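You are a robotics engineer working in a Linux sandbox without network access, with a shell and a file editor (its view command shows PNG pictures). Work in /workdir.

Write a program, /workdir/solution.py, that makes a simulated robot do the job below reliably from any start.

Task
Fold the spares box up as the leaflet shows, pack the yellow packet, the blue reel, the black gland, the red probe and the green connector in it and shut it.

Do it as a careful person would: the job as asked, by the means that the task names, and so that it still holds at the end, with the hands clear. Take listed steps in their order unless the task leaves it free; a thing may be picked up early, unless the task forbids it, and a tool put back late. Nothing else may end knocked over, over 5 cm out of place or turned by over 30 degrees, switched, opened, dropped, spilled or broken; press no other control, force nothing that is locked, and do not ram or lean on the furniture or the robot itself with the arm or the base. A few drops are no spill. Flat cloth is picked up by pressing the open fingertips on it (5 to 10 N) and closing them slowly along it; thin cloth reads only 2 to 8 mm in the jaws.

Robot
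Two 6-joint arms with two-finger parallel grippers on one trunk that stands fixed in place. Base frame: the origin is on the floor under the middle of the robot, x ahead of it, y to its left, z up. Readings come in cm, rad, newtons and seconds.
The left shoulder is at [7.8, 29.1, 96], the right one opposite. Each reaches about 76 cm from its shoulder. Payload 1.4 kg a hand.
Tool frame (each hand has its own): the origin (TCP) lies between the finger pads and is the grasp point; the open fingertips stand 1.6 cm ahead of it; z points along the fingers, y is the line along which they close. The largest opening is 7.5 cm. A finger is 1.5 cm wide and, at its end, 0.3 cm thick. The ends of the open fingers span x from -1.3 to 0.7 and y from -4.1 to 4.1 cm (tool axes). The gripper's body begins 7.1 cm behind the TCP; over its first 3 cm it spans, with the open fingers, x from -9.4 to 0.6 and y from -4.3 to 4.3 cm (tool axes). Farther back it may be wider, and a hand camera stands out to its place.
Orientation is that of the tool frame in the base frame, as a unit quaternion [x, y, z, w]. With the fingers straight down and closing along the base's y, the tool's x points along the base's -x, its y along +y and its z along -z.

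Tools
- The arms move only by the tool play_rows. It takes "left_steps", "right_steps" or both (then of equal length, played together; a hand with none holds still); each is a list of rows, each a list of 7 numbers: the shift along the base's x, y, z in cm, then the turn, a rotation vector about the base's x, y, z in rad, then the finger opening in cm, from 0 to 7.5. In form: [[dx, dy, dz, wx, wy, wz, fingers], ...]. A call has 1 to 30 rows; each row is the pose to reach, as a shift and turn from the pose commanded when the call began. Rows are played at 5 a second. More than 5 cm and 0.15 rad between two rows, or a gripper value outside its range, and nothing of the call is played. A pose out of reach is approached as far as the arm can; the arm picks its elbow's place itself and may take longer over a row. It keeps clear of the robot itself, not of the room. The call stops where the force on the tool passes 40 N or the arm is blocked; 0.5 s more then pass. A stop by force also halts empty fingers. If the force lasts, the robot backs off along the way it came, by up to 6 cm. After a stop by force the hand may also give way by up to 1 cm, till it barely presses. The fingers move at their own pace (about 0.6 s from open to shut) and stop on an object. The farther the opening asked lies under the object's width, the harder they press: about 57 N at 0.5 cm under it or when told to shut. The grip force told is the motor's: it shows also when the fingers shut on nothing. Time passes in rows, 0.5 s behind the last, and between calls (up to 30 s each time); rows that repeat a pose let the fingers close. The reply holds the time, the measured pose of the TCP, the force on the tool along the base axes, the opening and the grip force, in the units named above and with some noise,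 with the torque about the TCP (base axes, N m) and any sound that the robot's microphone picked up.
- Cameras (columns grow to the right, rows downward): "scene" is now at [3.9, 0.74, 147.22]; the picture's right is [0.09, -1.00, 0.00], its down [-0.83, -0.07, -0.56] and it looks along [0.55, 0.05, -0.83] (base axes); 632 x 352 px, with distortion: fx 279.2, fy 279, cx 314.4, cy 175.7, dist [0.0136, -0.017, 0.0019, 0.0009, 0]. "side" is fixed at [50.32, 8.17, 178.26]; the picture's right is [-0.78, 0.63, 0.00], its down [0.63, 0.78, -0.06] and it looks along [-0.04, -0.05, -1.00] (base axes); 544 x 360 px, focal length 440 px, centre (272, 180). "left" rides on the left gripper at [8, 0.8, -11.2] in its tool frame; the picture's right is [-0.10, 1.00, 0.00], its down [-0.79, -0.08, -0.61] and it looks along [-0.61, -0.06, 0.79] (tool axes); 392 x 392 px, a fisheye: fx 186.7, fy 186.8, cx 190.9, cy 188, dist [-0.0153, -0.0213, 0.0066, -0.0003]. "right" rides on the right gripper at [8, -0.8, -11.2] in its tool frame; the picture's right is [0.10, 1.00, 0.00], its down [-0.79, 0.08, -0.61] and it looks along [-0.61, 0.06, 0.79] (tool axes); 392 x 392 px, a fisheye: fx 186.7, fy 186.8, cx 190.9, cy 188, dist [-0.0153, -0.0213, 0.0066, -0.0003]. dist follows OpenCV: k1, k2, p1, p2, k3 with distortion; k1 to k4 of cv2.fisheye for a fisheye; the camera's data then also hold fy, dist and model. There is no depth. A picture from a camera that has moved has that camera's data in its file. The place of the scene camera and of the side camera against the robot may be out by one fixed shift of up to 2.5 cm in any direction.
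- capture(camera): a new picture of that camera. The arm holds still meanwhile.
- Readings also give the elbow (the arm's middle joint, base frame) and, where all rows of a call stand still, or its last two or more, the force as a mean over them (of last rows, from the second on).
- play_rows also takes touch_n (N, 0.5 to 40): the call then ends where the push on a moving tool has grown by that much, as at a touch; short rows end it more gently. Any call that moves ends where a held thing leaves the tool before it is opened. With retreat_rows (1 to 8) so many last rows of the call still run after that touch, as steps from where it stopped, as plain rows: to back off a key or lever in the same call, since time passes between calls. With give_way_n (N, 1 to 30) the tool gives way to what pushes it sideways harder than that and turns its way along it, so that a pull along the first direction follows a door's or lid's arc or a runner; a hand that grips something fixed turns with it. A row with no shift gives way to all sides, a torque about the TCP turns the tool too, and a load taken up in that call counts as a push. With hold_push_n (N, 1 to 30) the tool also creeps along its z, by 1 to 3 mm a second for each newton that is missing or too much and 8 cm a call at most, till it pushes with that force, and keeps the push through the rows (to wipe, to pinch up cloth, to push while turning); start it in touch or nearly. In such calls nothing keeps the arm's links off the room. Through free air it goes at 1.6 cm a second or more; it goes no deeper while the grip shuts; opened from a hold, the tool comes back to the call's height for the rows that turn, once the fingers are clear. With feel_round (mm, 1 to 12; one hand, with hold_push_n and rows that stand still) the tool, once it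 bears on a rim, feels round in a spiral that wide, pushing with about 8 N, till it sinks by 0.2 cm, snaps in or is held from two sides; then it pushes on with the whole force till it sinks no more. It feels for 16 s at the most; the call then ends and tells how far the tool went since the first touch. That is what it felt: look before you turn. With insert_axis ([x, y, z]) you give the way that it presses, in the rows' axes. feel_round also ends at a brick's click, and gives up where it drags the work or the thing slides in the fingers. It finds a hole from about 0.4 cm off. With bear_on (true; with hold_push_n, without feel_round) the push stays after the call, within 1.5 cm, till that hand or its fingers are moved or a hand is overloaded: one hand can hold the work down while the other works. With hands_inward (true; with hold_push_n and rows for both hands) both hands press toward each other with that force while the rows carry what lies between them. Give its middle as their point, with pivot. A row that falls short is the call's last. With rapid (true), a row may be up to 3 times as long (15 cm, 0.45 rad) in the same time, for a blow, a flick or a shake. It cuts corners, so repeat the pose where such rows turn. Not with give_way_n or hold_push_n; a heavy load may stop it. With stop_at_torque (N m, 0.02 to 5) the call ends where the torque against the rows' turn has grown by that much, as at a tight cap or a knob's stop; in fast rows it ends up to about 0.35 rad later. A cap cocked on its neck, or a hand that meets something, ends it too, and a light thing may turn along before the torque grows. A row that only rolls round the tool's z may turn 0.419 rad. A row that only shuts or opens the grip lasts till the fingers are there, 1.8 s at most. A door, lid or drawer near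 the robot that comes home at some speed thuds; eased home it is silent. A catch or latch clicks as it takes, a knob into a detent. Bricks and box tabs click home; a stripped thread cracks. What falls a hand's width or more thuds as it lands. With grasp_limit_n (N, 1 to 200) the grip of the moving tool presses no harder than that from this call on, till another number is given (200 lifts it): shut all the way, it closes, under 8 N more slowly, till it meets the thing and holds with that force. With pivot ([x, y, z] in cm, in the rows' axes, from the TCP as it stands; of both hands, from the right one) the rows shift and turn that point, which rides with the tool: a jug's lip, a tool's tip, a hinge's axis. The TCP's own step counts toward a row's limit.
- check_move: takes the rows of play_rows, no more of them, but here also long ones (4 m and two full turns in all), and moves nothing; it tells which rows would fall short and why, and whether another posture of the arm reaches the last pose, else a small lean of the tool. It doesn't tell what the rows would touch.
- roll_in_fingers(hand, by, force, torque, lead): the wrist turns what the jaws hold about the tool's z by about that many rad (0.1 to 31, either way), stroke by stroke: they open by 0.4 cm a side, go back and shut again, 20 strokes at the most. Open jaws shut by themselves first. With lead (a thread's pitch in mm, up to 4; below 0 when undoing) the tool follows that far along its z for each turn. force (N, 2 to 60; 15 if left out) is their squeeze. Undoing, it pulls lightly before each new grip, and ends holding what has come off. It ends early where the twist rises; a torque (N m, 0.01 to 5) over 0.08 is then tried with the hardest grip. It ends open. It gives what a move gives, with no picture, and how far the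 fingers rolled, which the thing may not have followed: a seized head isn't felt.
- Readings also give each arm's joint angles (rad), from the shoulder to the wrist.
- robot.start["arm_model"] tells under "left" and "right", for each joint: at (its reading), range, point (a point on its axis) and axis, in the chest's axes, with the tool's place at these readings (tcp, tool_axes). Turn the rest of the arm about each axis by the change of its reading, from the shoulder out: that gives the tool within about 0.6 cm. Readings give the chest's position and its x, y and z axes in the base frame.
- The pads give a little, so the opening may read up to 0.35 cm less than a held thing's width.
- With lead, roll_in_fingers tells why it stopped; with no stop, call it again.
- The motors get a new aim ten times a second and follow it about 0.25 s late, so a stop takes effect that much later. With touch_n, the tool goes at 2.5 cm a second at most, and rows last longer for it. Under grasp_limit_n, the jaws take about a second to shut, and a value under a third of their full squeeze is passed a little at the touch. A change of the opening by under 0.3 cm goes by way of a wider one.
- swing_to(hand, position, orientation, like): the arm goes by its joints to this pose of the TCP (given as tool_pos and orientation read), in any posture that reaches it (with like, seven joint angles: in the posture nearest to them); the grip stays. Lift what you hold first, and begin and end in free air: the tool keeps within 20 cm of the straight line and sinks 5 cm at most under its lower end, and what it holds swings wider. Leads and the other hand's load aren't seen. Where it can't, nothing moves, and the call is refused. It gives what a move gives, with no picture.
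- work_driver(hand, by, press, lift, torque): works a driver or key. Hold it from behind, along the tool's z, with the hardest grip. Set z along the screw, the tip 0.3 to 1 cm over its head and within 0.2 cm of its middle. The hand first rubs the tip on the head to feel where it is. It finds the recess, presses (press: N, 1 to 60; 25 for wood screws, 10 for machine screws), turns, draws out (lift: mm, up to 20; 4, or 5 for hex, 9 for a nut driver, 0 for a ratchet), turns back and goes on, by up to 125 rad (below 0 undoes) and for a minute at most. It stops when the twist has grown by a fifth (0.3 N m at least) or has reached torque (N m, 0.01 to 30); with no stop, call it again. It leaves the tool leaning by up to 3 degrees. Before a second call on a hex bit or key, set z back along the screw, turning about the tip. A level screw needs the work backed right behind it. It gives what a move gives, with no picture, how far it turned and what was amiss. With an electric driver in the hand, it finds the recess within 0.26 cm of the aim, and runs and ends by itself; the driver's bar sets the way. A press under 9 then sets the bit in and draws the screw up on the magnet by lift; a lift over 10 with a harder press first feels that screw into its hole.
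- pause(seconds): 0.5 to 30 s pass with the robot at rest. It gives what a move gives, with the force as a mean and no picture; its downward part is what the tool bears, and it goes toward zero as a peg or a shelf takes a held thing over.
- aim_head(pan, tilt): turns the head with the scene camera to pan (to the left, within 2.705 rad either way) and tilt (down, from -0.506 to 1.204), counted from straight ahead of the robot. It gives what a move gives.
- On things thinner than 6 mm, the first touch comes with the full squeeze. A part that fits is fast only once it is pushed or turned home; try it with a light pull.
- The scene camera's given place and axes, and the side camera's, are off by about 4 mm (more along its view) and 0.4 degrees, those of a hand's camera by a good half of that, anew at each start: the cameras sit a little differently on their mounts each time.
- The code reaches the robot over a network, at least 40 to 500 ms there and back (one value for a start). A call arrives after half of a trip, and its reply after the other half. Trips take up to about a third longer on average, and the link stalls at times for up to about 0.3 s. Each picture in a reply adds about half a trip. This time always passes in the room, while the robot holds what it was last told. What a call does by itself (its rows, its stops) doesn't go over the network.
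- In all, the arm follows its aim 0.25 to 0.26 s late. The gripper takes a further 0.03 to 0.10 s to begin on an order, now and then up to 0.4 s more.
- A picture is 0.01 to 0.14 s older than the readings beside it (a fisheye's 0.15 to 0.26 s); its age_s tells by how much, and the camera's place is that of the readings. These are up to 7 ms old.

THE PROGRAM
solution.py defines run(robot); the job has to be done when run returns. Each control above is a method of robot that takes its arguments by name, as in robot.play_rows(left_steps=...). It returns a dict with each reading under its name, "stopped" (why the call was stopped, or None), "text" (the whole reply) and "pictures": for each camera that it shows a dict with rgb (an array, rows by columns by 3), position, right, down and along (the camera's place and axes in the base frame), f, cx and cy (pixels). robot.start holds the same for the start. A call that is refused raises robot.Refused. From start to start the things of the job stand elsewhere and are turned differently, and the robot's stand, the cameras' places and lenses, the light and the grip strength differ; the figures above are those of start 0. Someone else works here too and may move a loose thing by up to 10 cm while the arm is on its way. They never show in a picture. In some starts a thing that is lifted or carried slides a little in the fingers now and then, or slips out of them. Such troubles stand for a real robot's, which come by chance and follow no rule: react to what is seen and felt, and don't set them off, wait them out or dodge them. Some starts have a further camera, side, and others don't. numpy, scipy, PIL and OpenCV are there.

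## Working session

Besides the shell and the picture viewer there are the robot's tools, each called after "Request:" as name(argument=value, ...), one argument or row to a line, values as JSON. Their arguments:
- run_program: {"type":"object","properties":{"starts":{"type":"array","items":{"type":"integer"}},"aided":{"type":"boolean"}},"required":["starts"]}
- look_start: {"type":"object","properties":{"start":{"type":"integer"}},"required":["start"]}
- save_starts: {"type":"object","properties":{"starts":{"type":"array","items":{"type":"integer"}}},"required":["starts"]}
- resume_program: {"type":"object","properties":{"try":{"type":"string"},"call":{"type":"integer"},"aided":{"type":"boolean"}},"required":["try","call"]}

Start 0 reads:
clock: 0.0
left_tool_pos: [29.01, 16.61, 100.36]
left_orientation: [0.0, 1.0, -0.002, -0.001]
left_force: [0.5, 0.1, 0.5]
left_ft_torque: [-0.02, 0.0, -0.01]
left_finger_gap: 7.51
left_finger_force: 0.0
left_joint angles: [0.452, 0.127, 0.0, 1.597, 1.417, 1.567, 0.452]
left_elbow: [10.99, 27.67, 121.92]
right_tool_pos: [27.15, -45.17, 98.22]
right_orientation: [0.001, 1.0, -0.004, -0.001]
right_force: [-0.4, 0.1, -0.1]
right_ft_torque: [0.02, 0.0, 0.0]
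right_finger_gap: 7.49
right_finger_force: 0.0
right_joint angles: [-0.531, 0.091, 0.0, 1.721, 1.325, 1.58, -0.529]
right_elbow: [9.88, -32.25, 122.1]
chest position: [-0.01, 0.01, 96.0]
chest axes: [[1.0, -0.0004, 0.0], [0.0004, 1.0, 0.0], [0.0, 0.0, 1.0]]
head pan, tilt: [0.086, 0.983]
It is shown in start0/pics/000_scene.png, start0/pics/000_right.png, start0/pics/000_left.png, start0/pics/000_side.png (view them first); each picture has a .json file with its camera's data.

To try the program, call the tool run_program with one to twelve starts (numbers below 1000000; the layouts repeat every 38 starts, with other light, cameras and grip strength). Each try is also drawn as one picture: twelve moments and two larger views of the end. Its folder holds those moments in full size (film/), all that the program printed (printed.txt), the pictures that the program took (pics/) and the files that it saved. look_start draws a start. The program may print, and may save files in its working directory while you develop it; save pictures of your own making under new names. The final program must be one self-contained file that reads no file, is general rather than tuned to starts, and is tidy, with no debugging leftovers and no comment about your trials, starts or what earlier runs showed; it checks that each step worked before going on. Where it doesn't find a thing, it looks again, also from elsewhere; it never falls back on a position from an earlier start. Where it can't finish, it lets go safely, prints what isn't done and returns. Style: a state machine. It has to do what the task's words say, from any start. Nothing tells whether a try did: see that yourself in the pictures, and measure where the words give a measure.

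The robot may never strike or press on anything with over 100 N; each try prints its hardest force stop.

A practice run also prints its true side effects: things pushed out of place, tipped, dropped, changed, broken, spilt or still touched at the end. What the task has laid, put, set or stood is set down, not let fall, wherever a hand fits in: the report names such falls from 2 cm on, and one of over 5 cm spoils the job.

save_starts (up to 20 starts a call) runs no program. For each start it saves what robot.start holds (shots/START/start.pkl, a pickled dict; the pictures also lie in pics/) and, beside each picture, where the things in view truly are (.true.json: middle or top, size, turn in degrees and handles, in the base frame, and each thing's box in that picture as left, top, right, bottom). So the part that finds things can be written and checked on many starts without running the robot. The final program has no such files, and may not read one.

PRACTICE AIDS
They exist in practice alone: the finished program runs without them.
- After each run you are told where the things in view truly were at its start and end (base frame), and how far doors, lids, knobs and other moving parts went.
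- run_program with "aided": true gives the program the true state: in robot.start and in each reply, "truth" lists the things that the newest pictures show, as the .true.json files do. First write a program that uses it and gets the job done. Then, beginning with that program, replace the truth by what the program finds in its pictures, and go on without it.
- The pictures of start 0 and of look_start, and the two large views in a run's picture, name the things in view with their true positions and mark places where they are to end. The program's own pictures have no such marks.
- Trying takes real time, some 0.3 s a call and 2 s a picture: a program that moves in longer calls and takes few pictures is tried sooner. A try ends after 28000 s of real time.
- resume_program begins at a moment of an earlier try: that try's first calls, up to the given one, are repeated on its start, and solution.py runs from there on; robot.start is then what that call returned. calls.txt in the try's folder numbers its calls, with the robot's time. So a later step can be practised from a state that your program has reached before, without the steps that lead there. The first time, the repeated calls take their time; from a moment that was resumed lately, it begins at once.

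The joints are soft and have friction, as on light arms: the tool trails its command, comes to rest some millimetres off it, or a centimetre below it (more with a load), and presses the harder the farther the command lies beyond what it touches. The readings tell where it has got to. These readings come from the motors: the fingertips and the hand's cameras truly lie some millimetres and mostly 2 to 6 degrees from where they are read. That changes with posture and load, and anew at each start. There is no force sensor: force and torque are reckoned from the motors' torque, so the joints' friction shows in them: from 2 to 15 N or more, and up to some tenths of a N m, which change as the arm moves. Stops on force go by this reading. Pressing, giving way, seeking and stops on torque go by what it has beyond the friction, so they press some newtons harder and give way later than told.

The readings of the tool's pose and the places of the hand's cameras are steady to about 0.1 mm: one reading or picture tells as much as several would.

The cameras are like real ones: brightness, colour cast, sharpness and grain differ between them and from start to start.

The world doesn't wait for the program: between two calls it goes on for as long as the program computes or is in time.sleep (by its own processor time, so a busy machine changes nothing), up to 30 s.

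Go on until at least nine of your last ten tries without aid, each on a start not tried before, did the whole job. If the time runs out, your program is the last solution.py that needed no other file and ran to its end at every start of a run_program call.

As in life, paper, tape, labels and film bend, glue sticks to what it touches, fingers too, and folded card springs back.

```bash
cd /workdir; ls -laR . | head -50; nproc; free -g; python3 -c "import sys, numpy, scipy, cv2, PIL; print(sys.version, numpy.__version__, scipy.__version__, cv2.__version__)"; for f in start0/pics/*.json; do echo $f; cat $f; echo; done
```

```text
.:
total 16
drwxr-xr-x  4 agent agent 4096 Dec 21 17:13 .
drwxr-xr-x 22 root  root  4096 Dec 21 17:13 ..
drwxr-xr-x  2 agent agent 4096 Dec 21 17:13 pics
drwxr-xr-x  3 agent agent 4096 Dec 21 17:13 start0

./pics:
total 8
drwxr-xr-x 2 agent agent 4096 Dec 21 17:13 .
drwxr-xr-x 4 agent agent 4096 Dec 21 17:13 ..

./start0:
total 12
drwxr-xr-x 3 agent agent 4096 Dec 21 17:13 .
drwxr-xr-x 4 agent agent 4096 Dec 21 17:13 ..
drwxr-xr-x 2 agent agent 4096 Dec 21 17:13 pics

./start0/pics:
total 1048
drwxr-xr-x 2 agent agent   4096 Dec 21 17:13 .
drwxr-xr-x 3 agent agent   4096 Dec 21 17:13 ..
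-rw-r--r-- 1 agent agent    275 Jan  1  1970 000_left.json
-rw-r--r-- 1 agent agent 217956 Jan  1  1970 000_left.png
-rw-r--r-- 1 agent agent    275 Jan  1  1970 000_right.json
-rw-r--r-- 1 agent agent 219598 Jan  1  1970 000_right.png
-rw-r--r-- 1 agent agent    270 Jan  1  1970 000_scene.json
-rw-r--r-- 1 agent agent 324424 Jan  1  1970 000_scene.png
-rw-r--r-- 1 agent agent    195 Jan  1  1970 000_side.json
-rw-r--r-- 1 agent agent 277340 Jan  1  1970 000_side.png
2
               total        used        free      shared  buff/cache   available
Mem:               3           0           3           0           0           3
Swap:              0           0           0
3.13.15 (main, Aug  5 2026, 12:25:43) [GCC 15.3.0] 2.3.5 1.16.1 4.12.0
start0/pics/000_left.json
{"position": [21.06, 17.5, 111.64], "right": [0.0968, 0.9953, -0.0034], "down": [0.7883, -0.0745, 0.6108], "along": [0.6076, -0.0617, -0.7918], "f": 186.7, "cx": 190.9, "cy": 188.0, "fy": 186.8, "dist": [-0.0153, -0.0213, 0.0066, -0.0003], "model": "fisheye", "age_s": 0.203}
start0/pics/000_right.json
{"position": [19.21, -45.87, 109.41], "right": [-0.0966, 0.9952, -0.009], "down": [0.7882, 0.0821, 0.6099], "along": [0.6077, 0.0519, -0.7924], "f": 186.7, "cx": 190.9, "cy": 188.0, "fy": 186.8, "dist": [-0.0153, -0.0213, 0.0066, -0.0003], "model": "fisheye", "age_s": 0.236}
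start0/pics/000_scene.json
{"position": [3.9, 0.74, 147.22], "right": [0.0855, -0.9963, 0.0], "down": [-0.8286, -0.0711, -0.5553], "along": [0.5532, 0.0475, -0.8317], "f": 279.2, "cx": 314.4, "cy": 175.7, "fy": 279.0, "dist": [0.0136, -0.017, 0.0019, 0.0009, 0], "model": "radial", "age_s": 0.025}
start0/pics/000_side.json
{"position": [50.32, 8.17, 178.26], "right": [-0.7776, 0.6287, 0.0], "down": [0.6275, 0.7761, -0.0624], "along": [-0.0392, -0.0485, -0.9981], "f": 439.9, "cx": 272.0, "cy": 180.0, "age_s": 0.039}
```

View /workdir/start0/pics/000_scene.png

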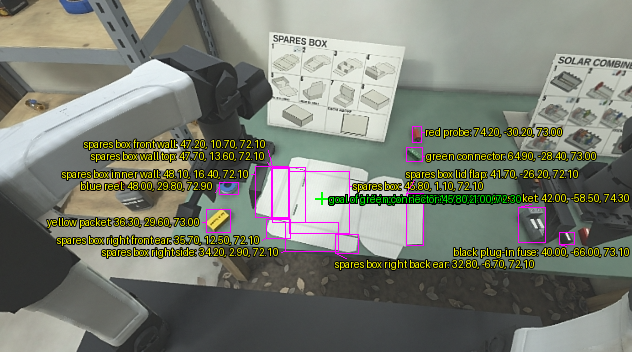

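View /workdir/start0/pics/000_side.png

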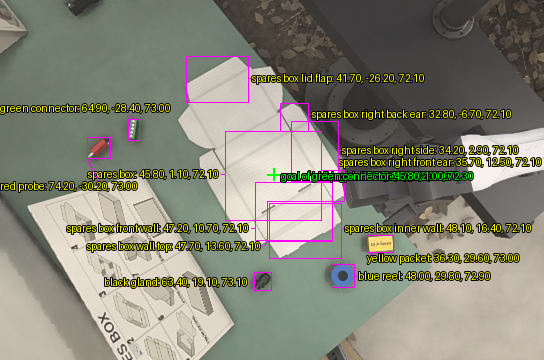

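View /workdir/start0/pics/000_left.png

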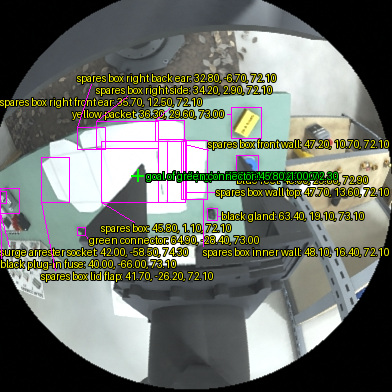

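View /workdir/start0/pics/000_right.png

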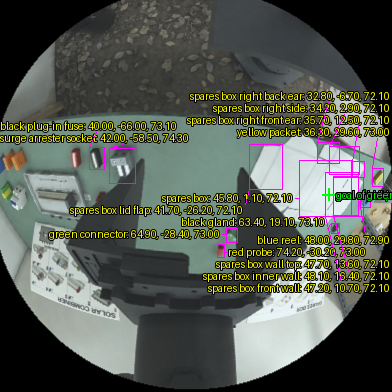

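Request:
save_starts(
  starts=[0,1,2,3,4,5,6,7,8,9,10,11,12,13,14,15,16,17,18,19],
)

```text
shots/0: start.pkl, pics/000_scene.true.json, pics/000_right.true.json, pics/000_left.true.json, pics/000_side.true.json
shots/1: start.pkl, pics/000_scene.true.json, pics/000_right.true.json, pics/000_left.true.json, pics/000_side.true.json
shots/2: start.pkl, pics/000_scene.true.json, pics/000_right.true.json, pics/000_left.true.json, pics/000_side.true.json
shots/3: start.pkl, pics/000_scene.true.json, pics/000_right.true.json, pics/000_left.true.json, pics/000_side.true.json
shots/4: start.pkl, pics/000_scene.true.json, pics/000_right.true.json, pics/000_left.true.json, pics/000_side.true.json
shots/5: start.pkl, pics/000_scene.true.json, pics/000_right.true.json, pics/000_left.true.json, pics/000_side.true.json
shots/6: start.pkl, pics/000_scene.true.json, pics/000_right.true.json, pics/000_left.true.json, pics/000_side.true.json
shots/7: start.pkl, pics/000_scene.true.json, pics/000_right.true.json, pics/000_left.true.json, pics/000_side.true.json
shots/8: start.pkl, pics/000_scene.true.json, pics/000_right.true.json, pics/000_left.true.json, pics/000_side.true.json
shots/9: start.pkl, pics/000_scene.true.json, pics/000_right.true.json, pics/000_left.true.json, pics/000_side.true.json
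shots/10: start.pkl, pics/000_scene.true.json, pics/000_right.true.json, pics/000_left.true.json, pics/000_side.true.json
shots/11: start.pkl, pics/000_scene.true.json, pics/000_right.true.json, pics/000_left.true.json, pics/000_side.true.json
shots/12: start.pkl, pics/000_scene.true.json, pics/000_right.true.json, pics/000_left.true.json, pics/000_side.true.json
shots/13: start.pkl, pics/000_scene.true.json, pics/000_right.true.json, pics/000_left.true.json, pics/000_side.true.json
shots/14: start.pkl, pics/000_scene.true.json, pics/000_right.true.json, pics/000_left.true.json, pics/000_side.true.json
shots/15: start.pkl, pics/000_scene.true.json, pics/000_right.true.json, pics/000_left.true.json, pics/000_side.true.json
shots/16: start.pkl, pics/000_scene.true.json, pics/000_right.true.json, pics/000_left.true.json, pics/000_side.true.json
shots/17: start.pkl, pics/000_scene.true.json, pics/000_right.true.json, pics/000_left.true.json, pics/000_side.true.json
shots/18: start.pkl, pics/000_scene.true.json, pics/000_right.true.json, pics/000_left.true.json, pics/000_side.true.json
shots/19: start.pkl, pics/000_scene.true.json, pics/000_right.true.json, pics/000_left.true.json, pics/000_side.true.json
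```

Request:
save_starts(
  starts=[20,21,22,23,24,25,26,27,28,29,30,31,32,33,34,35,36,37],
)

```text
shots/20: start.pkl, pics/000_scene.true.json, pics/000_right.true.json, pics/000_left.true.json, pics/000_side.true.json
shots/21: start.pkl, pics/000_scene.true.json, pics/000_right.true.json, pics/000_left.true.json, pics/000_side.true.json
shots/22: start.pkl, pics/000_scene.true.json, pics/000_right.true.json, pics/000_left.true.json, pics/000_side.true.json
shots/23: start.pkl, pics/000_scene.true.json, pics/000_right.true.json, pics/000_left.true.json, pics/000_side.true.json
shots/24: start.pkl, pics/000_scene.true.json, pics/000_right.true.json, pics/000_left.true.json, pics/000_side.true.json
shots/25: start.pkl, pics/000_scene.true.json, pics/000_right.true.json, pics/000_left.true.json, pics/000_side.true.json
shots/26: start.pkl, pics/000_scene.true.json, pics/000_right.true.json, pics/000_left.true.json, pics/000_side.true.json
shots/27: start.pkl, pics/000_scene.true.json, pics/000_right.true.json, pics/000_left.true.json, pics/000_side.true.json
shots/28: start.pkl, pics/000_scene.true.json, pics/000_right.true.json, pics/000_left.true.json, pics/000_side.true.json
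shots/29: start.pkl, pics/000_scene.true.json, pics/000_right.true.json, pics/000_left.true.json, pics/000_side.true.json
shots/30: start.pkl, pics/000_scene.true.json, pics/000_right.true.json, pics/000_left.true.json, pics/000_side.true.json
shots/31: start.pkl, pics/000_scene.true.json, pics/000_right.true.json, pics/000_left.true.json, pics/000_side.true.json
shots/32: start.pkl, pics/000_scene.true.json, pics/000_right.true.json, pics/000_left.true.json, pics/000_side.true.json
shots/33: start.pkl, pics/000_scene.true.json, pics/000_right.true.json, pics/000_left.true.json, pics/000_side.true.json
shots/34: start.pkl, pics/000_scene.true.json, pics/000_right.true.json, pics/000_left.true.json, pics/000_side.true.json
shots/35: start.pkl, pics/000_scene.true.json, pics/000_right.true.json, pics/000_left.true.json, pics/000_side.true.json
shots/36: start.pkl, pics/000_scene.true.json, pics/000_right.true.json, pics/000_left.true.json, pics/000_side.true.json
shots/37: start.pkl, pics/000_scene.true.json, pics/000_right.true.json, pics/000_left.true.json, pics/000_side.true.json
```

```bash
cd /workdir; ls -R shots/0; cat shots/0/pics/000_scene.true.json; echo; cat shots/0/pics/000_side.true.json; python3 -c "
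import pickle
d=pickle.load(open('shots/0/start.pkl','rb'))
for k,v in d.items():
    if k=='pictures':
        for c,p in v.items():
            print(c,{kk:(vv.shape if kk=='rgb' else vv) for kk,vv in p.items()})
    else: print(k,':',v)
"
```

```text
shots/0:
pics
start.pkl

shots/0/pics:
000_left.json
000_left.png
000_left.true.json
000_right.json
000_right.png
000_right.true.json
000_scene.json
000_scene.png
000_scene.true.json
000_side.json
000_side.png
000_side.true.json
{"time_s": 0.0, "things": [{"name": "spares box", "centre": [45.8, 1.1, 72.1], "size": [18.3, 14.3, 0.3], "yaw": 172.0, "tilt": 0, "foot_top_z": [72.0, 72.3], "box": [289, 171, 349, 233]}, {"name": "yellow packet", "centre": [36.3, 29.6, 73.0], "size": [5.6, 3.4, 2.0], "yaw": 146.0, "tilt": 0, "foot_top_z": [72.0, 74.0], "box": [206, 209, 230, 232]}, {"name": "spares box inside", "top": [45.8, 1.0, 72.3], "size": [15.6, 10.6], "yaw": 172.0}, {"name": "blue reel", "centre": [48.0, 29.8, 72.9], "size": [5.2, 5.2, 1.8], "yaw": -139.0, "tilt": 0, "foot_top_z": [72.0, 73.8], "box": [219, 182, 238, 194]}, {"name": "black gland", "centre": [63.4, 19.1, 73.1], "size": [2.6, 4.2, 2.3], "yaw": -82.0, "tilt": 0, "foot_top_z": [72.0, 74.3]}, {"name": "red probe", "centre": [74.2, -30.2, 73.0], "size": [2.3, 6.6, 2.0], "yaw": -85.0, "tilt": 0, "foot_top_z": [72.0, 74.0], "box": [412, 126, 421, 142]}, {"name": "green connector", "centre": [64.9, -28.4, 73.0], "size": [4.7, 1.5, 2.1], "yaw": -136.0, "tilt": 0, "foot_top_z": [72.0, 74.1], "box": [406, 147, 422, 161]}, {"name": "spares box right front ear", "centre": [35.7, 12.5, 72.1], "handles": [[36.4, 14.7, 72.1]], "moves": "turns", "axis": [0.99, -0.15, 0.0], "pivot": [35.2, 9.6, 72.1], "now": -0.0, "shut_open": [90.0, 0.0], "box": [266, 219, 290, 238]}, {"name":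 "surge arrester socket", "centre": [42.0, -58.5, 74.3], "size": [3.6, 8.2, 4.6], "yaw": -83.0, "tilt": 0, "foot_top_z": [72.0, 76.6], "box": [518, 207, 545, 242]}, {"name": "spares box right side", "centre": [34.2, 2.9, 72.1], "moves": "turns", "axis": [0.15, 0.99, 0.0], "pivot": [36.8, 2.5, 72.1], "now": 0.0, "shut_open": [90.0, 0.0], "box": [285, 222, 338, 251]}, {"name": "spares box wall top", "centre": [47.7, 13.6, 72.1], "moves": "turns", "axis": [0.99, -0.15, 0.0], "pivot": [47.6, 13.3, 72.1], "now": -0.0, "shut_open": [90.0, 0.0], "box": [271, 168, 289, 218]}, {"name": "spares box inner wall", "centre": [48.1, 16.4, 72.1], "handles": [[48.3, 18.1, 72.1]], "moves": "turns", "axis": [0.99, -0.15, 0.0], "pivot": [47.7, 13.9, 72.1], "now": -0.0, "shut_open": [90.0, 0.0], "box": [255, 166, 288, 217]}, {"name": "spares box front wall", "centre": [47.2, 10.7, 72.1], "moves": "turns", "axis": [0.99, -0.15, 0.0], "pivot": [46.9, 8.2, 72.1], "now": -0.0, "shut_open": [90.0, 0.0], "box": [272, 167, 305, 222]}, {"name": "black plug-in fuse", "centre": [40.0, -66.0, 73.1], "size": [1.6, 4.4, 2.2], "yaw": -86.0, "tilt": 0, "foot_top_z": [72.0, 74.2], "box": [559, 232, 574, 244]}, {"name": "spares box lid flap", "centre": [41.7, -26.2, 72.1], "handles": [[41.5, -27.6, 72.1]], "moves": "turns", "axis": [-0.99, 0.15, 0.0], "pivot": [42.1, -24.2, 72.1], "now": 0.0, "shut_open": [90.0, 0.0], "box": [406, 193, 423, 245]}, {"name": "spares box right back ear", "centre": [32.8, -6.7, 72.1], "handles": [[32.9, -9.0, 72.1]], "moves": "turns", "axis": [-0.99, 0.15, 0.0], "pivot": [33.2, -3.9, 72.1], "now": 0.0, "shut_open": [90.0, 0.0], "box": [335, 234, 358, 253]}]}
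{"time_s": 0.0, "things": [{"name": "spares box", "centre": [45.8, 1.1, 72.1], "size": [18.3, 14.3, 0.3], "yaw": 172.0, "tilt": 0, "foot_top_z": [72.0, 72.3], "box": [225, 131, 321, 220]}, {"name": "yellow packet", "centre": [36.3, 29.6, 73.0], "size": [5.6, 3.4, 2.0], "yaw": 146.0, "tilt": 0, "foot_top_z": [72.0, 74.0], "box": [367, 235, 393, 252]}, {"name": "spares box inside", "top": [45.8, 1.0, 72.3], "size": [15.6, 10.6], "yaw": 172.0}, {"name": "blue reel", "centre": [48.0, 29.8, 72.9], "size": [5.2, 5.2, 1.8], "yaw": -139.0, "tilt": 0, "foot_top_z": [72.0, 73.8], "box": [331, 264, 354, 287]}, {"name": "black gland", "centre": [63.4, 19.1, 73.1], "size": [2.6, 4.2, 2.3], "yaw": -82.0, "tilt": 0, "foot_top_z": [72.0, 74.3], "box": [254, 272, 271, 290]}, {"name": "red probe", "centre": [74.2, -30.2, 73.0], "size": [2.3, 6.6, 2.0], "yaw": -85.0, "tilt": 0, "foot_top_z": [72.0, 74.0], "box": [87, 137, 110, 158]}, {"name": "green connector", "centre": [64.9, -28.4, 73.0], "size": [4.7, 1.5, 2.1], "yaw": -136.0, "tilt": 0, "foot_top_z": [72.0, 74.1], "box": [128, 119, 139, 140]}, {"name": "spares box right front ear", "centre": [35.7, 12.5, 72.1], "handles": [[36.4, 14.7, 72.1]], "moves": "turns", "axis": [0.99, -0.15, 0.0], "pivot": [35.2, 9.6, 72.1], "now": -0.0, "shut_open": [90.0, 0.0], "box": [321, 170, 344, 201]}, {"name": "surge arrester socket", "centre": [42.0, -58.5, 74.3], "size": [3.6, 8.2, 4.6], "yaw": -83.0, "tilt": 0, "foot_top_z": [72.0, 76.6]}, {"name": "spares box right side", "centre": [34.2, 2.9, 72.1], "moves": "turns", "axis": [0.15, 0.99, 0.0], "pivot": [36.8, 2.5, 72.1], "now": 0.0, "shut_open": [90.0, 0.0], "box": [291, 121, 338, 181]}, {"name": "spares box wall top", "centre": [47.7, 13.6, 72.1], "moves": "turns", "axis": [0.99, -0.15, 0.0], "pivot":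 [47.6, 13.3, 72.1], "now": -0.0, "shut_open": [90.0, 0.0], "box": [267, 201, 332, 241]}, {"name": "spares box inner wall", "centre": [48.1, 16.4, 72.1], "handles": [[48.3, 18.1, 72.1]], "moves": "turns", "axis": [0.99, -0.15, 0.0], "pivot": [47.7, 13.9, 72.1], "now": -0.0, "shut_open": [90.0, 0.0], "box": [269, 203, 341, 258]}, {"name": "spares box front wall", "centre": [47.2, 10.7, 72.1], "moves": "turns", "axis": [0.99, -0.15, 0.0], "pivot": [46.9, 8.2, 72.1], "now": -0.0, "shut_open": [90.0, 0.0], "box": [255, 182, 332, 240]}, {"name": "black plug-in fuse", "centre": [40.0, -66.0, 73.1], "size": [1.6, 4.4, 2.2], "yaw": -86.0, "tilt": 0, "foot_top_z": [72.0, 74.2]}, {"name": "spares box lid flap", "centre": [41.7, -26.2, 72.1], "handles": [[41.5, -27.6, 72.1]], "moves": "turns", "axis": [-0.99, 0.15, 0.0], "pivot": [42.1, -24.2, 72.1], "now": 0.0, "shut_open": [90.0, 0.0], "box": [186, 56, 248, 102]}, {"name": "spares box right back ear", "centre": [32.8, -6.7, 72.1], "handles": [[32.9, -9.0, 72.1]], "moves": "turns", "axis": [-0.99, 0.15, 0.0], "pivot": [33.2, -3.9, 72.1], "now": 0.0, "shut_open": [90.0, 0.0], "box": [280, 103, 308, 131]}]}stopped : None
text : clock: 0.0
left_tool_pos: [29.01, 16.61, 100.36]
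left_orientation: [0.0, 1.0, -0.002, -0.001]
left_force: [0.5, 0.1, 0.5]
left_ft_torque: [-0.02, 0.0, -0.01]
left_finger_gap: 7.51
left_finger_force: 0.0
left_joint angles: [0.452, 0.127, 0.0, 1.597, 1.417, 1.567, 0.452]
left_elbow: [10.99, 27.67, 121.92]
right_tool_pos: [27.15, -45.17, 98.22]
right_orientation: [0.001, 1.0, -0.004, -0.001]
right_force: [-0.4, 0.1, -0.1]
right_ft_torque: [0.02, 0.0, 0.0]
right_finger_gap: 7.49
right_finger_force: 0.0
right_joint angles: [-0.531, 0.091, 0.0, 1.721, 1.325, 1.58, -0.529]
right_elbow: [9.88, -32.25, 122.1]
chest position: [-0.01, 0.01, 96.0]
chest axes: [[1.0, -0.0004, 0.0], [0.0004, 1.0, 0.0], [0.0, 0.0, 1.0]]
head pan, tilt: [0.086, 0.983]
clock : 0.0
left_tool_pos : [29.01, 16.61, 100.36]
left_orientation : [0.0, 1.0, -0.002, -0.001]
left_force : [0.5, 0.1, 0.5]
left_ft_torque : [-0.02, 0.0, -0.01]
left_finger_gap : 7.51
left_finger_force : 0.0
left_joint angles : [0.452, 0.127, 0.0, 1.597, 1.417, 1.567, 0.452]
left_elbow : [10.99, 27.67, 121.92]
right_tool_pos : [27.15, -45.17, 98.22]
right_orientation : [0.001, 1.0, -0.004, -0.001]
right_force : [-0.4, 0.1, -0.1]
right_ft_torque : [0.02, 0.0, 0.0]
right_finger_gap : 7.49
right_finger_force : 0.0
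right_joint angles : [-0.531, 0.091, 0.0, 1.721, 1.325, 1.58, -0.529]
right_elbow : [9.88, -32.25, 122.1]
chest position : [-0.01, 0.01, 96.0]
chest axes : [[1.0, -0.0004, 0.0], [0.0004, 1.0, 0.0], [0.0, 0.0, 1.0]]
head pan, tilt : [0.086, 0.983]
scene {'position': array([  3.9 ,   0.74, 147.22]), 'right': array([ 0.0855, -0.9963,  0.    ]), 'down': array([-0.8286, -0.0711, -0.5553]), 'along': array([ 0.5532,  0.0475, -0.8317]), 'f': 279.2, 'cx': 314.4, 'cy': 175.7, 'fy': 279.0, 'dist': array([ 0.0136, -0.017 ,  0.0019,  0.0009,  0.    ]), 'model': 'radial', 'age_s': 0.025, 'rgb': (352, 632, 3)}
right {'position': array([ 19.21, -45.87, 109.41]), 'right': array([-0.0966,  0.9952, -0.009 ]), 'down': array([0.7882, 0.0821, 0.6099]), 'along': array([ 0.6077,  0.0519, -0.7924]), 'f': 186.7, 'cx': 190.9, 'cy': 188.0, 'fy': 186.8, 'dist': array([-0.0153, -0.0213,  0.0066, -0.0003]), 'model': 'fisheye', 'age_s': 0.236, 'rgb': (392, 392, 3)}
left {'position': array([ 21.06,  17.5 , 111.64]), 'right': array([ 0.0968,  0.9953, -0.0034]), 'down': array([ 0.7883, -0.0745,  0.6108]), 'along': array([ 0.6076, -0.0617, -0.7918]), 'f': 186.7, 'cx': 190.9, 'cy': 188.0, 'fy': 186.8, 'dist': array([-0.0153, -0.0213,  0.0066, -0.0003]), 'model': 'fisheye', 'age_s': 0.203, 'rgb': (392, 392, 3)}
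side {'position': array([ 50.32,   8.17, 178.26]), 'right': array([-0.7776,  0.6287,  0.    ]), 'down': array([ 0.6275,  0.7761, -0.0624]), 'along': array([-0.0392, -0.0485, -0.9981]), 'f': 439.9, 'cx': 272.0, 'cy': 180.0, 'age_s': 0.039, 'rgb': (360, 544, 3)}
arm_model : {'left': {'at': [0.45239, 0.12741, 0.0, 1.59663, 1.41703, 1.56731, 0.45291], 'range': [[-2.58309, 3.01942], [-1.53589, 2.05949], [0.0, 0.0], [0.03491, 3.05433], [-1.53589, 1.53589], [0.03491, 3.10669], [-2.05949, 2.05949]], 'point': [[6.0, 30.0, -4.09], [7.8, 29.12, 0.0], [7.8, 29.12, 0.0], [10.81, 27.66, 26.19], [33.42, 16.67, 28.38], [36.97, 14.95, 20.98], [33.42, 16.66, 17.45]], 'axis': [[0.0, 0.0, -1.0], [0.4371, 0.8994, 0.0], [0.0, 0.0, 0.0], [0.4371, 0.8994, 0.0], [0.4371, 0.8994, 0.0], [0.8994, -0.4371, 0.0005], [0.0011, 0.0034, 1.0]], 'slides': [False, False, False, False, False, False, False], 'tcp': [29.0, 16.62, 4.35], 'tool_axes': [[-1.0, -0.0004, 0.0011], [-0.0004, 1.0, -0.0034], [-0.0011, -0.0034, -1.0]]}, 'right': {'at': [-0.53058, 0.09146, 0.0, 1.72124, 1.32505, 1.57935, -0.52953], 'range': [[-2.58309, 3.01942], [-1.53589, 2.05949], [0.0, 0.0], [0.03491, 3.05433], [-1.53589, 1.53589], [0.03491, 3.10669], [-2.05949, 2.05949]], 'point': [[6.0, -30.0, -4.09], [7.73, -31.01, 0.0], [7.73, -31.01, 0.0], [9.81, -32.23, 26.29], [31.56, -45.0, 26.24], [34.99, -47.01, 18.86], [31.58, -45.04, 15.31]], 'axis': [[0.0, 0.0, 1.0], [0.506, 0.8625, 0.0], [0.0, 0.0, 0.0], [0.506, 0.8625, 0.0], [0.506, 0.8625, 0.0], [-0.8625, 0.506, -0.0038], [-0.001, -0.0093, -1.0]], 'slides': [False, False, False, False, False, False, False], 'tcp': [27.17, -45.16, 2.22], 'tool_axes': [[-1.0, 0.0012, 0.001], [0.0011, 1.0, -0.0093], [-0.001, -0.0093, -1.0]]}}
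```

```bash
cd /workdir; mkdir -p v; cat > tools.py <<'E'
import pickle, json, numpy as np, cv2, glob
def start(s): return pickle.load(open(f'/workdir/shots/{s}/start.pkl','rb'))
def truth(s):
    T={}
    for f in glob.glob(f'/workdir/shots/{s}/pics/*.true.json'):
        for t in json.load(open(f))['things']: T[t['name']]=t
    return T
def save(name,rgb,scale=1):
    if scale!=1: rgb=cv2.resize(rgb,None,fx=scale,fy=scale,interpolation=cv2.INTER_CUBIC)
    cv2.imwrite(f'/workdir/v/{name}.png',cv2.cvtColor(np.ascontiguousarray(rgb),cv2.COLOR_RGB2BGR))
def grid(ims,cols):
    h=max(i.shape[0] for i in ims); w=max(i.shape[1] for i in ims)
    rows=(len(ims)+cols-1)//cols
    G=np.zeros((rows*h,cols*w,3),np.uint8)
    for k,i in enumerate(ims):
        G[k//cols*h:k//cols*h+i.shape[0],k%cols*w:k%cols*w+i.shape[1]]=i
    return G
def label(im,t):
    im=np.ascontiguousarray(im).copy(); cv2.putText(im,str(t),(4,16),0,0.55,(0,0,0),3); cv2.putText(im,str(t),(4,16),0,0.55,(255,255,0),1); return im
E
python3 -c "
from tools import *
d=start(0)
save('s0',d['pictures']['scene']['rgb'],3)
save('s0side',d['pictures']['side']['rgb'],3)
save('s0leaf',d['pictures']['scene']['rgb'][25:150,260:410],9)
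for s in range(38):
    T=truth(s); d=start(s)
    b=T.get('spares box')
    print(s,b and (b['centre'],b['size'],b['yaw']),T.get('spares box inside',{}).get('size'),list(d['pictures']),d['chest position'],[ (n.split()[0],T[n]['centre'][:2]) for n in ['yellow packet','blue reel','black gland','red probe','green connector'] if n in T])
"
```

```text
0 ([45.8, 1.1, 72.1], [18.3, 14.3, 0.3], 172.0) [15.6, 10.6] ['scene', 'right', 'left', 'side'] [-0.01, 0.01, 96.0] [('yellow', [36.3, 29.6]), ('blue', [48.0, 29.8]), ('black', [63.4, 19.1]), ('red', [74.2, -30.2]), ('green', [64.9, -28.4])]
1 ([50.7, 3.8, 72.1], [18.3, 14.3, 0.3], 169.0) [15.6, 10.6] ['scene', 'right', 'left', 'side'] [0.01, 0.02, 96.0] [('yellow', [45.0, 30.3]), ('blue', [32.6, 26.9]), ('black', [41.5, 21.1]), ('red', [42.5, -35.6]), ('green', [59.3, -34.0])]
2 ([32.4, -1.7, 72.1], [18.3, 14.3, 0.3], 174.0) [15.6, 10.6] ['scene', 'right', 'left', 'side'] [-0.01, -0.01, 96.0] [('yellow', [46.2, 28.9]), ('blue', [53.8, 11.5]), ('black', [29.8, 33.9]), ('red', [55.3, -26.8]), ('green', [48.9, -15.2])]
3 ([47.5, -8.0, 72.1], [18.3, 14.3, 0.3], 172.0) [15.6, 10.6] ['scene', 'right', 'left', 'side'] [-0.01, 0.0, 95.99] [('yellow', [48.1, 21.7]), ('blue', [67.6, 25.9]), ('black', [38.8, 31.0]), ('red', [49.3, -44.8]), ('green', [64.2, -25.7])]
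4 ([45.5, 9.5, 72.1], [18.3, 14.3, 0.3], 178.0) [15.6, 10.6] ['scene', 'right', 'left', 'side'] [-0.0, 0.01, 96.0] [('yellow', [31.2, 33.9]), ('blue', [38.8, 44.4]), ('black', [27.8, 24.5]), ('red', [30.0, -19.5]), ('green', [55.4, -29.2])]
5 ([50.6, 13.8, 72.1], [18.3, 14.3, 0.3], -163.0) [15.6, 10.6] ['scene', 'right', 'left', 'side'] [-0.01, -0.01, 96.0] [('yellow', [39.4, 38.5]), ('blue', [62.8, 36.3]), ('black', [49.1, 39.6]), ('red', [69.8, -17.1]), ('green', [63.1, -26.0])]
6 ([48.1, -3.0, 72.1], [18.3, 14.3, 0.3], -169.0) [15.6, 10.6] ['scene', 'right', 'left', 'side'] [-0.01, 0.01, 95.99] [('yellow', [51.2, 31.9]), ('blue', [40.8, 26.0]), ('black', [59.1, 17.4]), ('red', [37.5, -40.7]), ('green', [41.6, -33.5])]
7 ([38.3, -11.1, 72.1], [18.3, 14.3, 0.3], -170.0) [15.6, 10.6] ['scene', 'right', 'left', 'side'] [0.01, -0.01, 96.0] [('yellow', [68.2, 8.4]), ('blue', [54.6, 14.9]), ('black', [35.8, 20.6]), ('red', [28.6, -44.2]), ('green', [22.9, -24.7])]
8 ([41.7, 4.4, 72.1], [18.3, 14.3, 0.3], -180.0) [15.6, 10.6] ['scene', 'right', 'left', 'side'] [-0.0, 0.02, 96.0] [('yellow', [47.1, 36.9]), ('blue', [33.4, 33.0]), ('black', [50.4, 28.5]), ('red', [30.3, -30.6]), ('green', [41.1, -34.4])]
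9 ([49.0, 10.4, 72.1], [18.3, 14.3, 0.3], -175.0) [15.6, 10.6] ['scene', 'right', 'left', 'side'] [0.0, 0.0, 96.0] [('yellow', [58.5, 35.2]), ('blue', [48.7, 37.1]), ('black', [39.0, 34.2]), ('red', [31.3, 2.1]), ('green', [46.6, -25.9])]
10 ([49.7, 1.1, 72.1], [18.3, 14.3, 0.3], -155.0) [15.6, 10.6] ['scene', 'right', 'left', 'side'] [0.0, 0.0, 96.01] [('yellow', [55.4, 31.4]), ('blue', [62.5, 20.9]), ('black', [42.0, 27.3]), ('red', [40.1, -31.4]), ('green', [62.7, -38.2])]
11 ([47.8, 9.5, 72.1], [18.3, 14.3, 0.3], -145.0) [15.6, 10.6] ['scene', 'right', 'left', 'side'] [0.01, 0.0, 96.01] [('yellow', [65.7, 25.7]), ('blue', [56.4, 36.4]), ('black', [64.4, 39.1]), ('red', [43.7, -29.1]), ('green', [64.4, -27.8])]
12 ([50.8, 4.6, 72.1], [18.3, 14.3, 0.3], 175.0) [15.6, 10.6] ['scene', 'right', 'left', 'side'] [0.01, 0.02, 96.01] [('yellow', [41.2, 27.7]), ('blue', [75.3, 37.2]), ('black', [51.4, 29.6]), ('red', [40.6, -31.0]), ('green', [70.0, -31.4])]
13 ([41.4, 0.0, 72.1], [18.3, 14.3, 0.3], -167.0) [15.6, 10.6] ['scene', 'right', 'left', 'side'] [-0.01, 0.01, 95.98] [('yellow', [22.2, 8.5]), ('blue', [42.9, 26.3]), ('black', [33.5, 24.3]), ('red', [29.4, -32.9]), ('green', [37.6, -33.8])]
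14 ([45.1, 1.4, 72.1], [18.3, 14.3, 0.3], 150.0) [15.6, 10.6] ['scene', 'right', 'left', 'side'] [0.01, 0.0, 95.99] [('yellow', [38.1, 34.6]), ('blue', [62.4, 20.0]), ('black', [53.9, 32.3]), ('red', [50.7, -39.0]), ('green', [65.4, -8.7])]
15 ([46.5, -10.3, 72.1], [18.3, 14.3, 0.3], -29.0) [15.6, 10.6] ['scene', 'right', 'left', 'side'] [0.0, 0.01, 95.99] [('yellow', [43.2, 19.6]), ('blue', [34.8, 20.6]), ('black', [47.7, 27.8]), ('red', [44.7, -52.2]), ('green', [51.1, -33.5])]
16 ([46.2, -10.8, 72.1], [18.3, 14.3, 0.3], 170.0) [15.6, 10.6] ['scene', 'right', 'left', 'side'] [-0.0, -0.02, 96.0] [('yellow', [36.5, 21.9]), ('blue', [51.8, 19.7]), ('black', [58.6, 22.4]), ('red', [56.0, -41.7]), ('green', [42.5, -54.4])]
17 ([43.7, -1.8, 72.1], [18.3, 14.3, 0.3], 158.0) [15.6, 10.6] ['scene', 'right', 'left', 'side'] [-0.01, 0.02, 96.0] [('yellow', [53.5, 30.9]), ('blue', [57.1, 18.4]), ('black', [36.9, 21.3]), ('red', [49.5, -34.9]), ('green', [56.8, -33.1])]
18 ([42.1, 3.6, 72.1], [18.3, 14.3, 0.3], 147.0) [15.6, 10.6] ['scene', 'right', 'left', 'side'] [-0.0, 0.01, 96.01] [('yellow', [22.3, 13.9]), ('blue', [26.4, 22.2]), ('black', [53.2, 27.9]), ('red', [30.4, -46.3]), ('green', [61.9, -23.5])]
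19 ([39.4, 7.4, 72.1], [18.3, 14.3, 0.3], 160.0) [15.6, 10.6] ['scene', 'right', 'left', 'side'] [-0.0, -0.01, 96.01] [('yellow', [59.0, 41.0]), ('blue', [44.1, 36.4]), ('black', [24.1, 25.8]), ('red', [30.5, -32.2]), ('green', [40.0, -28.9])]
20 ([45.8, -5.1, 72.1], [18.3, 14.3, 0.3], 177.0) [15.6, 10.6] ['scene', 'right', 'left', 'side'] [0.0, -0.0, 95.99] [('yellow', [66.1, 14.8]), ('blue', [38.8, 20.2]), ('black', [31.5, 15.6]), ('red', [32.6, -38.9]), ('green', [40.8, -43.1])]
21 ([40.3, -6.9, 72.1], [18.3, 14.3, 0.3], -175.0) [15.6, 10.6] ['scene', 'right', 'left', 'side'] [-0.01, -0.0, 96.0] [('yellow', [36.9, 17.1]), ('blue', [33.9, 25.4]), ('black', [29.0, 16.1]), ('red', [66.3, -35.1]), ('green', [27.7, -26.6])]
22 ([42.6, 1.8, 72.1], [18.3, 14.3, 0.3], 163.0) [15.6, 10.6] ['scene', 'right', 'left', 'side'] [0.01, 0.0, 95.99] [('yellow', [57.8, 24.8]), ('blue', [45.5, 29.6]), ('black', [25.5, 32.2]), ('red', [27.3, -39.2]), ('green', [51.0, -30.4])]
23 ([44.6, 3.8, 72.1], [18.3, 14.3, 0.3], -150.0) [15.6, 10.6] ['scene', 'right', 'left', 'side'] [0.0, -0.01, 96.01] [('yellow', [37.3, 29.8]), ('blue', [60.5, 33.5]), ('black', [37.2, 38.4]), ('red', [51.2, -29.2]), ('green', [63.4, -34.8])]
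24 ([44.0, -2.8, 72.1], [18.3, 14.3, 0.3], 176.0) [15.6, 10.6] ['scene', 'right', 'left', 'side'] [0.02, 0.02, 95.98] [('yellow', [46.5, 20.7]), ('blue', [34.3, 24.7]), ('black', [32.9, 15.9]), ('red', [26.0, -43.6]), ('green', [50.0, -40.3])]
25 ([38.1, 1.7, 72.1], [18.3, 14.3, 0.3], 155.0) [15.6, 10.6] ['scene', 'right', 'left', 'side'] [-0.0, 0.02, 96.0] [('yellow', [32.9, 26.7]), ('blue', [49.8, 30.9]), ('black', [57.7, -6.3]), ('red', [51.0, -37.4]), ('green', [39.3, -29.5])]
26 ([35.8, 6.0, 72.1], [18.3, 14.3, 0.3], 176.0) [15.6, 10.6] ['scene', 'right', 'left', 'side'] [0.0, -0.0, 95.99] [('yellow', [42.2, 29.3]), ('blue', [52.6, 25.9]), ('black', [36.5, 40.8]), ('red', [49.6, -24.9]), ('green', [36.6, -39.8])]
27 ([47.9, 10.5, 72.1], [18.3, 14.3, 0.3], -170.0) [15.6, 10.6] ['scene', 'right', 'left', 'side'] [0.01, 0.0, 96.0] [('yellow', [34.3, 35.0]), ('blue', [64.6, 38.4]), ('black', [49.2, 35.3]), ('red', [54.0, -29.8]), ('green', [45.5, -38.1])]
28 ([45.1, -7.0, 72.1], [18.3, 14.3, 0.3], 158.0) [15.6, 10.6] ['scene', 'right', 'left', 'side'] [0.01, -0.01, 95.99] [('yellow', [47.0, 17.0]), ('blue', [58.6, 15.5]), ('black', [63.8, 5.6]), ('red', [26.4, -29.4]), ('green', [58.0, -27.9])]
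29 ([45.7, -9.7, 72.1], [18.3, 14.3, 0.3], -173.0) [15.6, 10.6] ['scene', 'right', 'left', 'side'] [0.01, 0.02, 95.99] [('yellow', [57.2, 13.2]), ('blue', [60.9, 21.1]), ('black', [39.0, 24.4]), ('red', [62.6, -42.2]), ('green', [33.2, -25.1])]
30 ([37.3, -3.8, 72.1], [18.3, 14.3, 0.3], 168.0) [15.6, 10.6] ['scene', 'right', 'left', 'side'] [0.0, 0.01, 96.01] [('yellow', [35.8, 24.9]), ('blue', [56.6, 12.8]), ('black', [54.0, 25.3]), ('red', [35.3, -57.1]), ('green', [28.9, -39.9])]
31 ([41.7, -1.0, 72.1], [18.3, 14.3, 0.3], 153.0) [15.6, 10.6] ['scene', 'right', 'left', 'side'] [0.01, -0.02, 95.99] [('yellow', [41.3, 24.7]), ('blue', [63.3, 14.8]), ('black', [52.3, 20.9]), ('red', [51.9, -20.2]), ('green', [56.9, -29.9])]
32 ([44.3, 5.6, 72.1], [18.3, 14.3, 0.3], 174.0) [15.6, 10.6] ['scene', 'right', 'left', 'side'] [0.02, 0.01, 96.0] [('yellow', [27.8, 6.6]), ('blue', [57.0, 26.1]), ('black', [45.0, 33.5]), ('red', [44.6, -39.3]), ('green', [36.7, -29.5])]
33 ([39.9, 2.1, 72.1], [18.3, 14.3, 0.3], -176.0) [15.6, 10.6] ['scene', 'right', 'left', 'side'] [-0.0, -0.02, 96.0] [('yellow', [37.2, 27.1]), ('blue', [60.2, 26.9]), ('black', [33.8, 36.4]), ('red', [52.7, -43.5]), ('green', [60.2, -18.3])]
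34 ([39.2, 4.3, 72.1], [18.3, 14.3, 0.3], 157.0) [15.6, 10.6] ['scene', 'right', 'left', 'side'] [-0.01, 0.01, 95.99] [('yellow', [27.7, 38.1]), ('blue', [43.3, 30.8]), ('black', [21.2, 25.6]), ('red', [54.9, -21.6]), ('green', [40.7, -34.6])]
35 ([47.0, 6.9, 72.1], [18.3, 14.3, 0.3], -158.0) [15.6, 10.6] ['scene', 'right', 'left', 'side'] [0.0, -0.0, 96.0] [('yellow', [56.7, 37.2]), ('blue', [65.7, 37.1]), ('black', [62.3, 27.9]), ('red', [61.0, -34.7]), ('green', [71.1, -24.6])]
36 ([50.0, -20.2, 72.1], [18.3, 14.3, 0.3], -28.0) [15.6, 10.6] ['scene', 'right', 'left', 'side'] [-0.01, -0.01, 96.0] [('yellow', [63.5, 19.6]), ('blue', [41.7, 5.9]), ('black', [40.6, 19.8]), ('red', [43.4, -52.9]), ('green', [33.3, -40.9])]
37 ([35.7, 1.3, 72.1], [18.3, 14.3, 0.3], 179.0) [15.6, 10.6] ['scene', 'right', 'left', 'side'] [-0.0, 0.0, 96.01] [('yellow', [53.3, 17.1]), ('blue', [49.2, 29.6]), ('black', [28.7, 26.3]), ('red', [48.0, -30.8]), ('green', [54.9, -7.1])]
```

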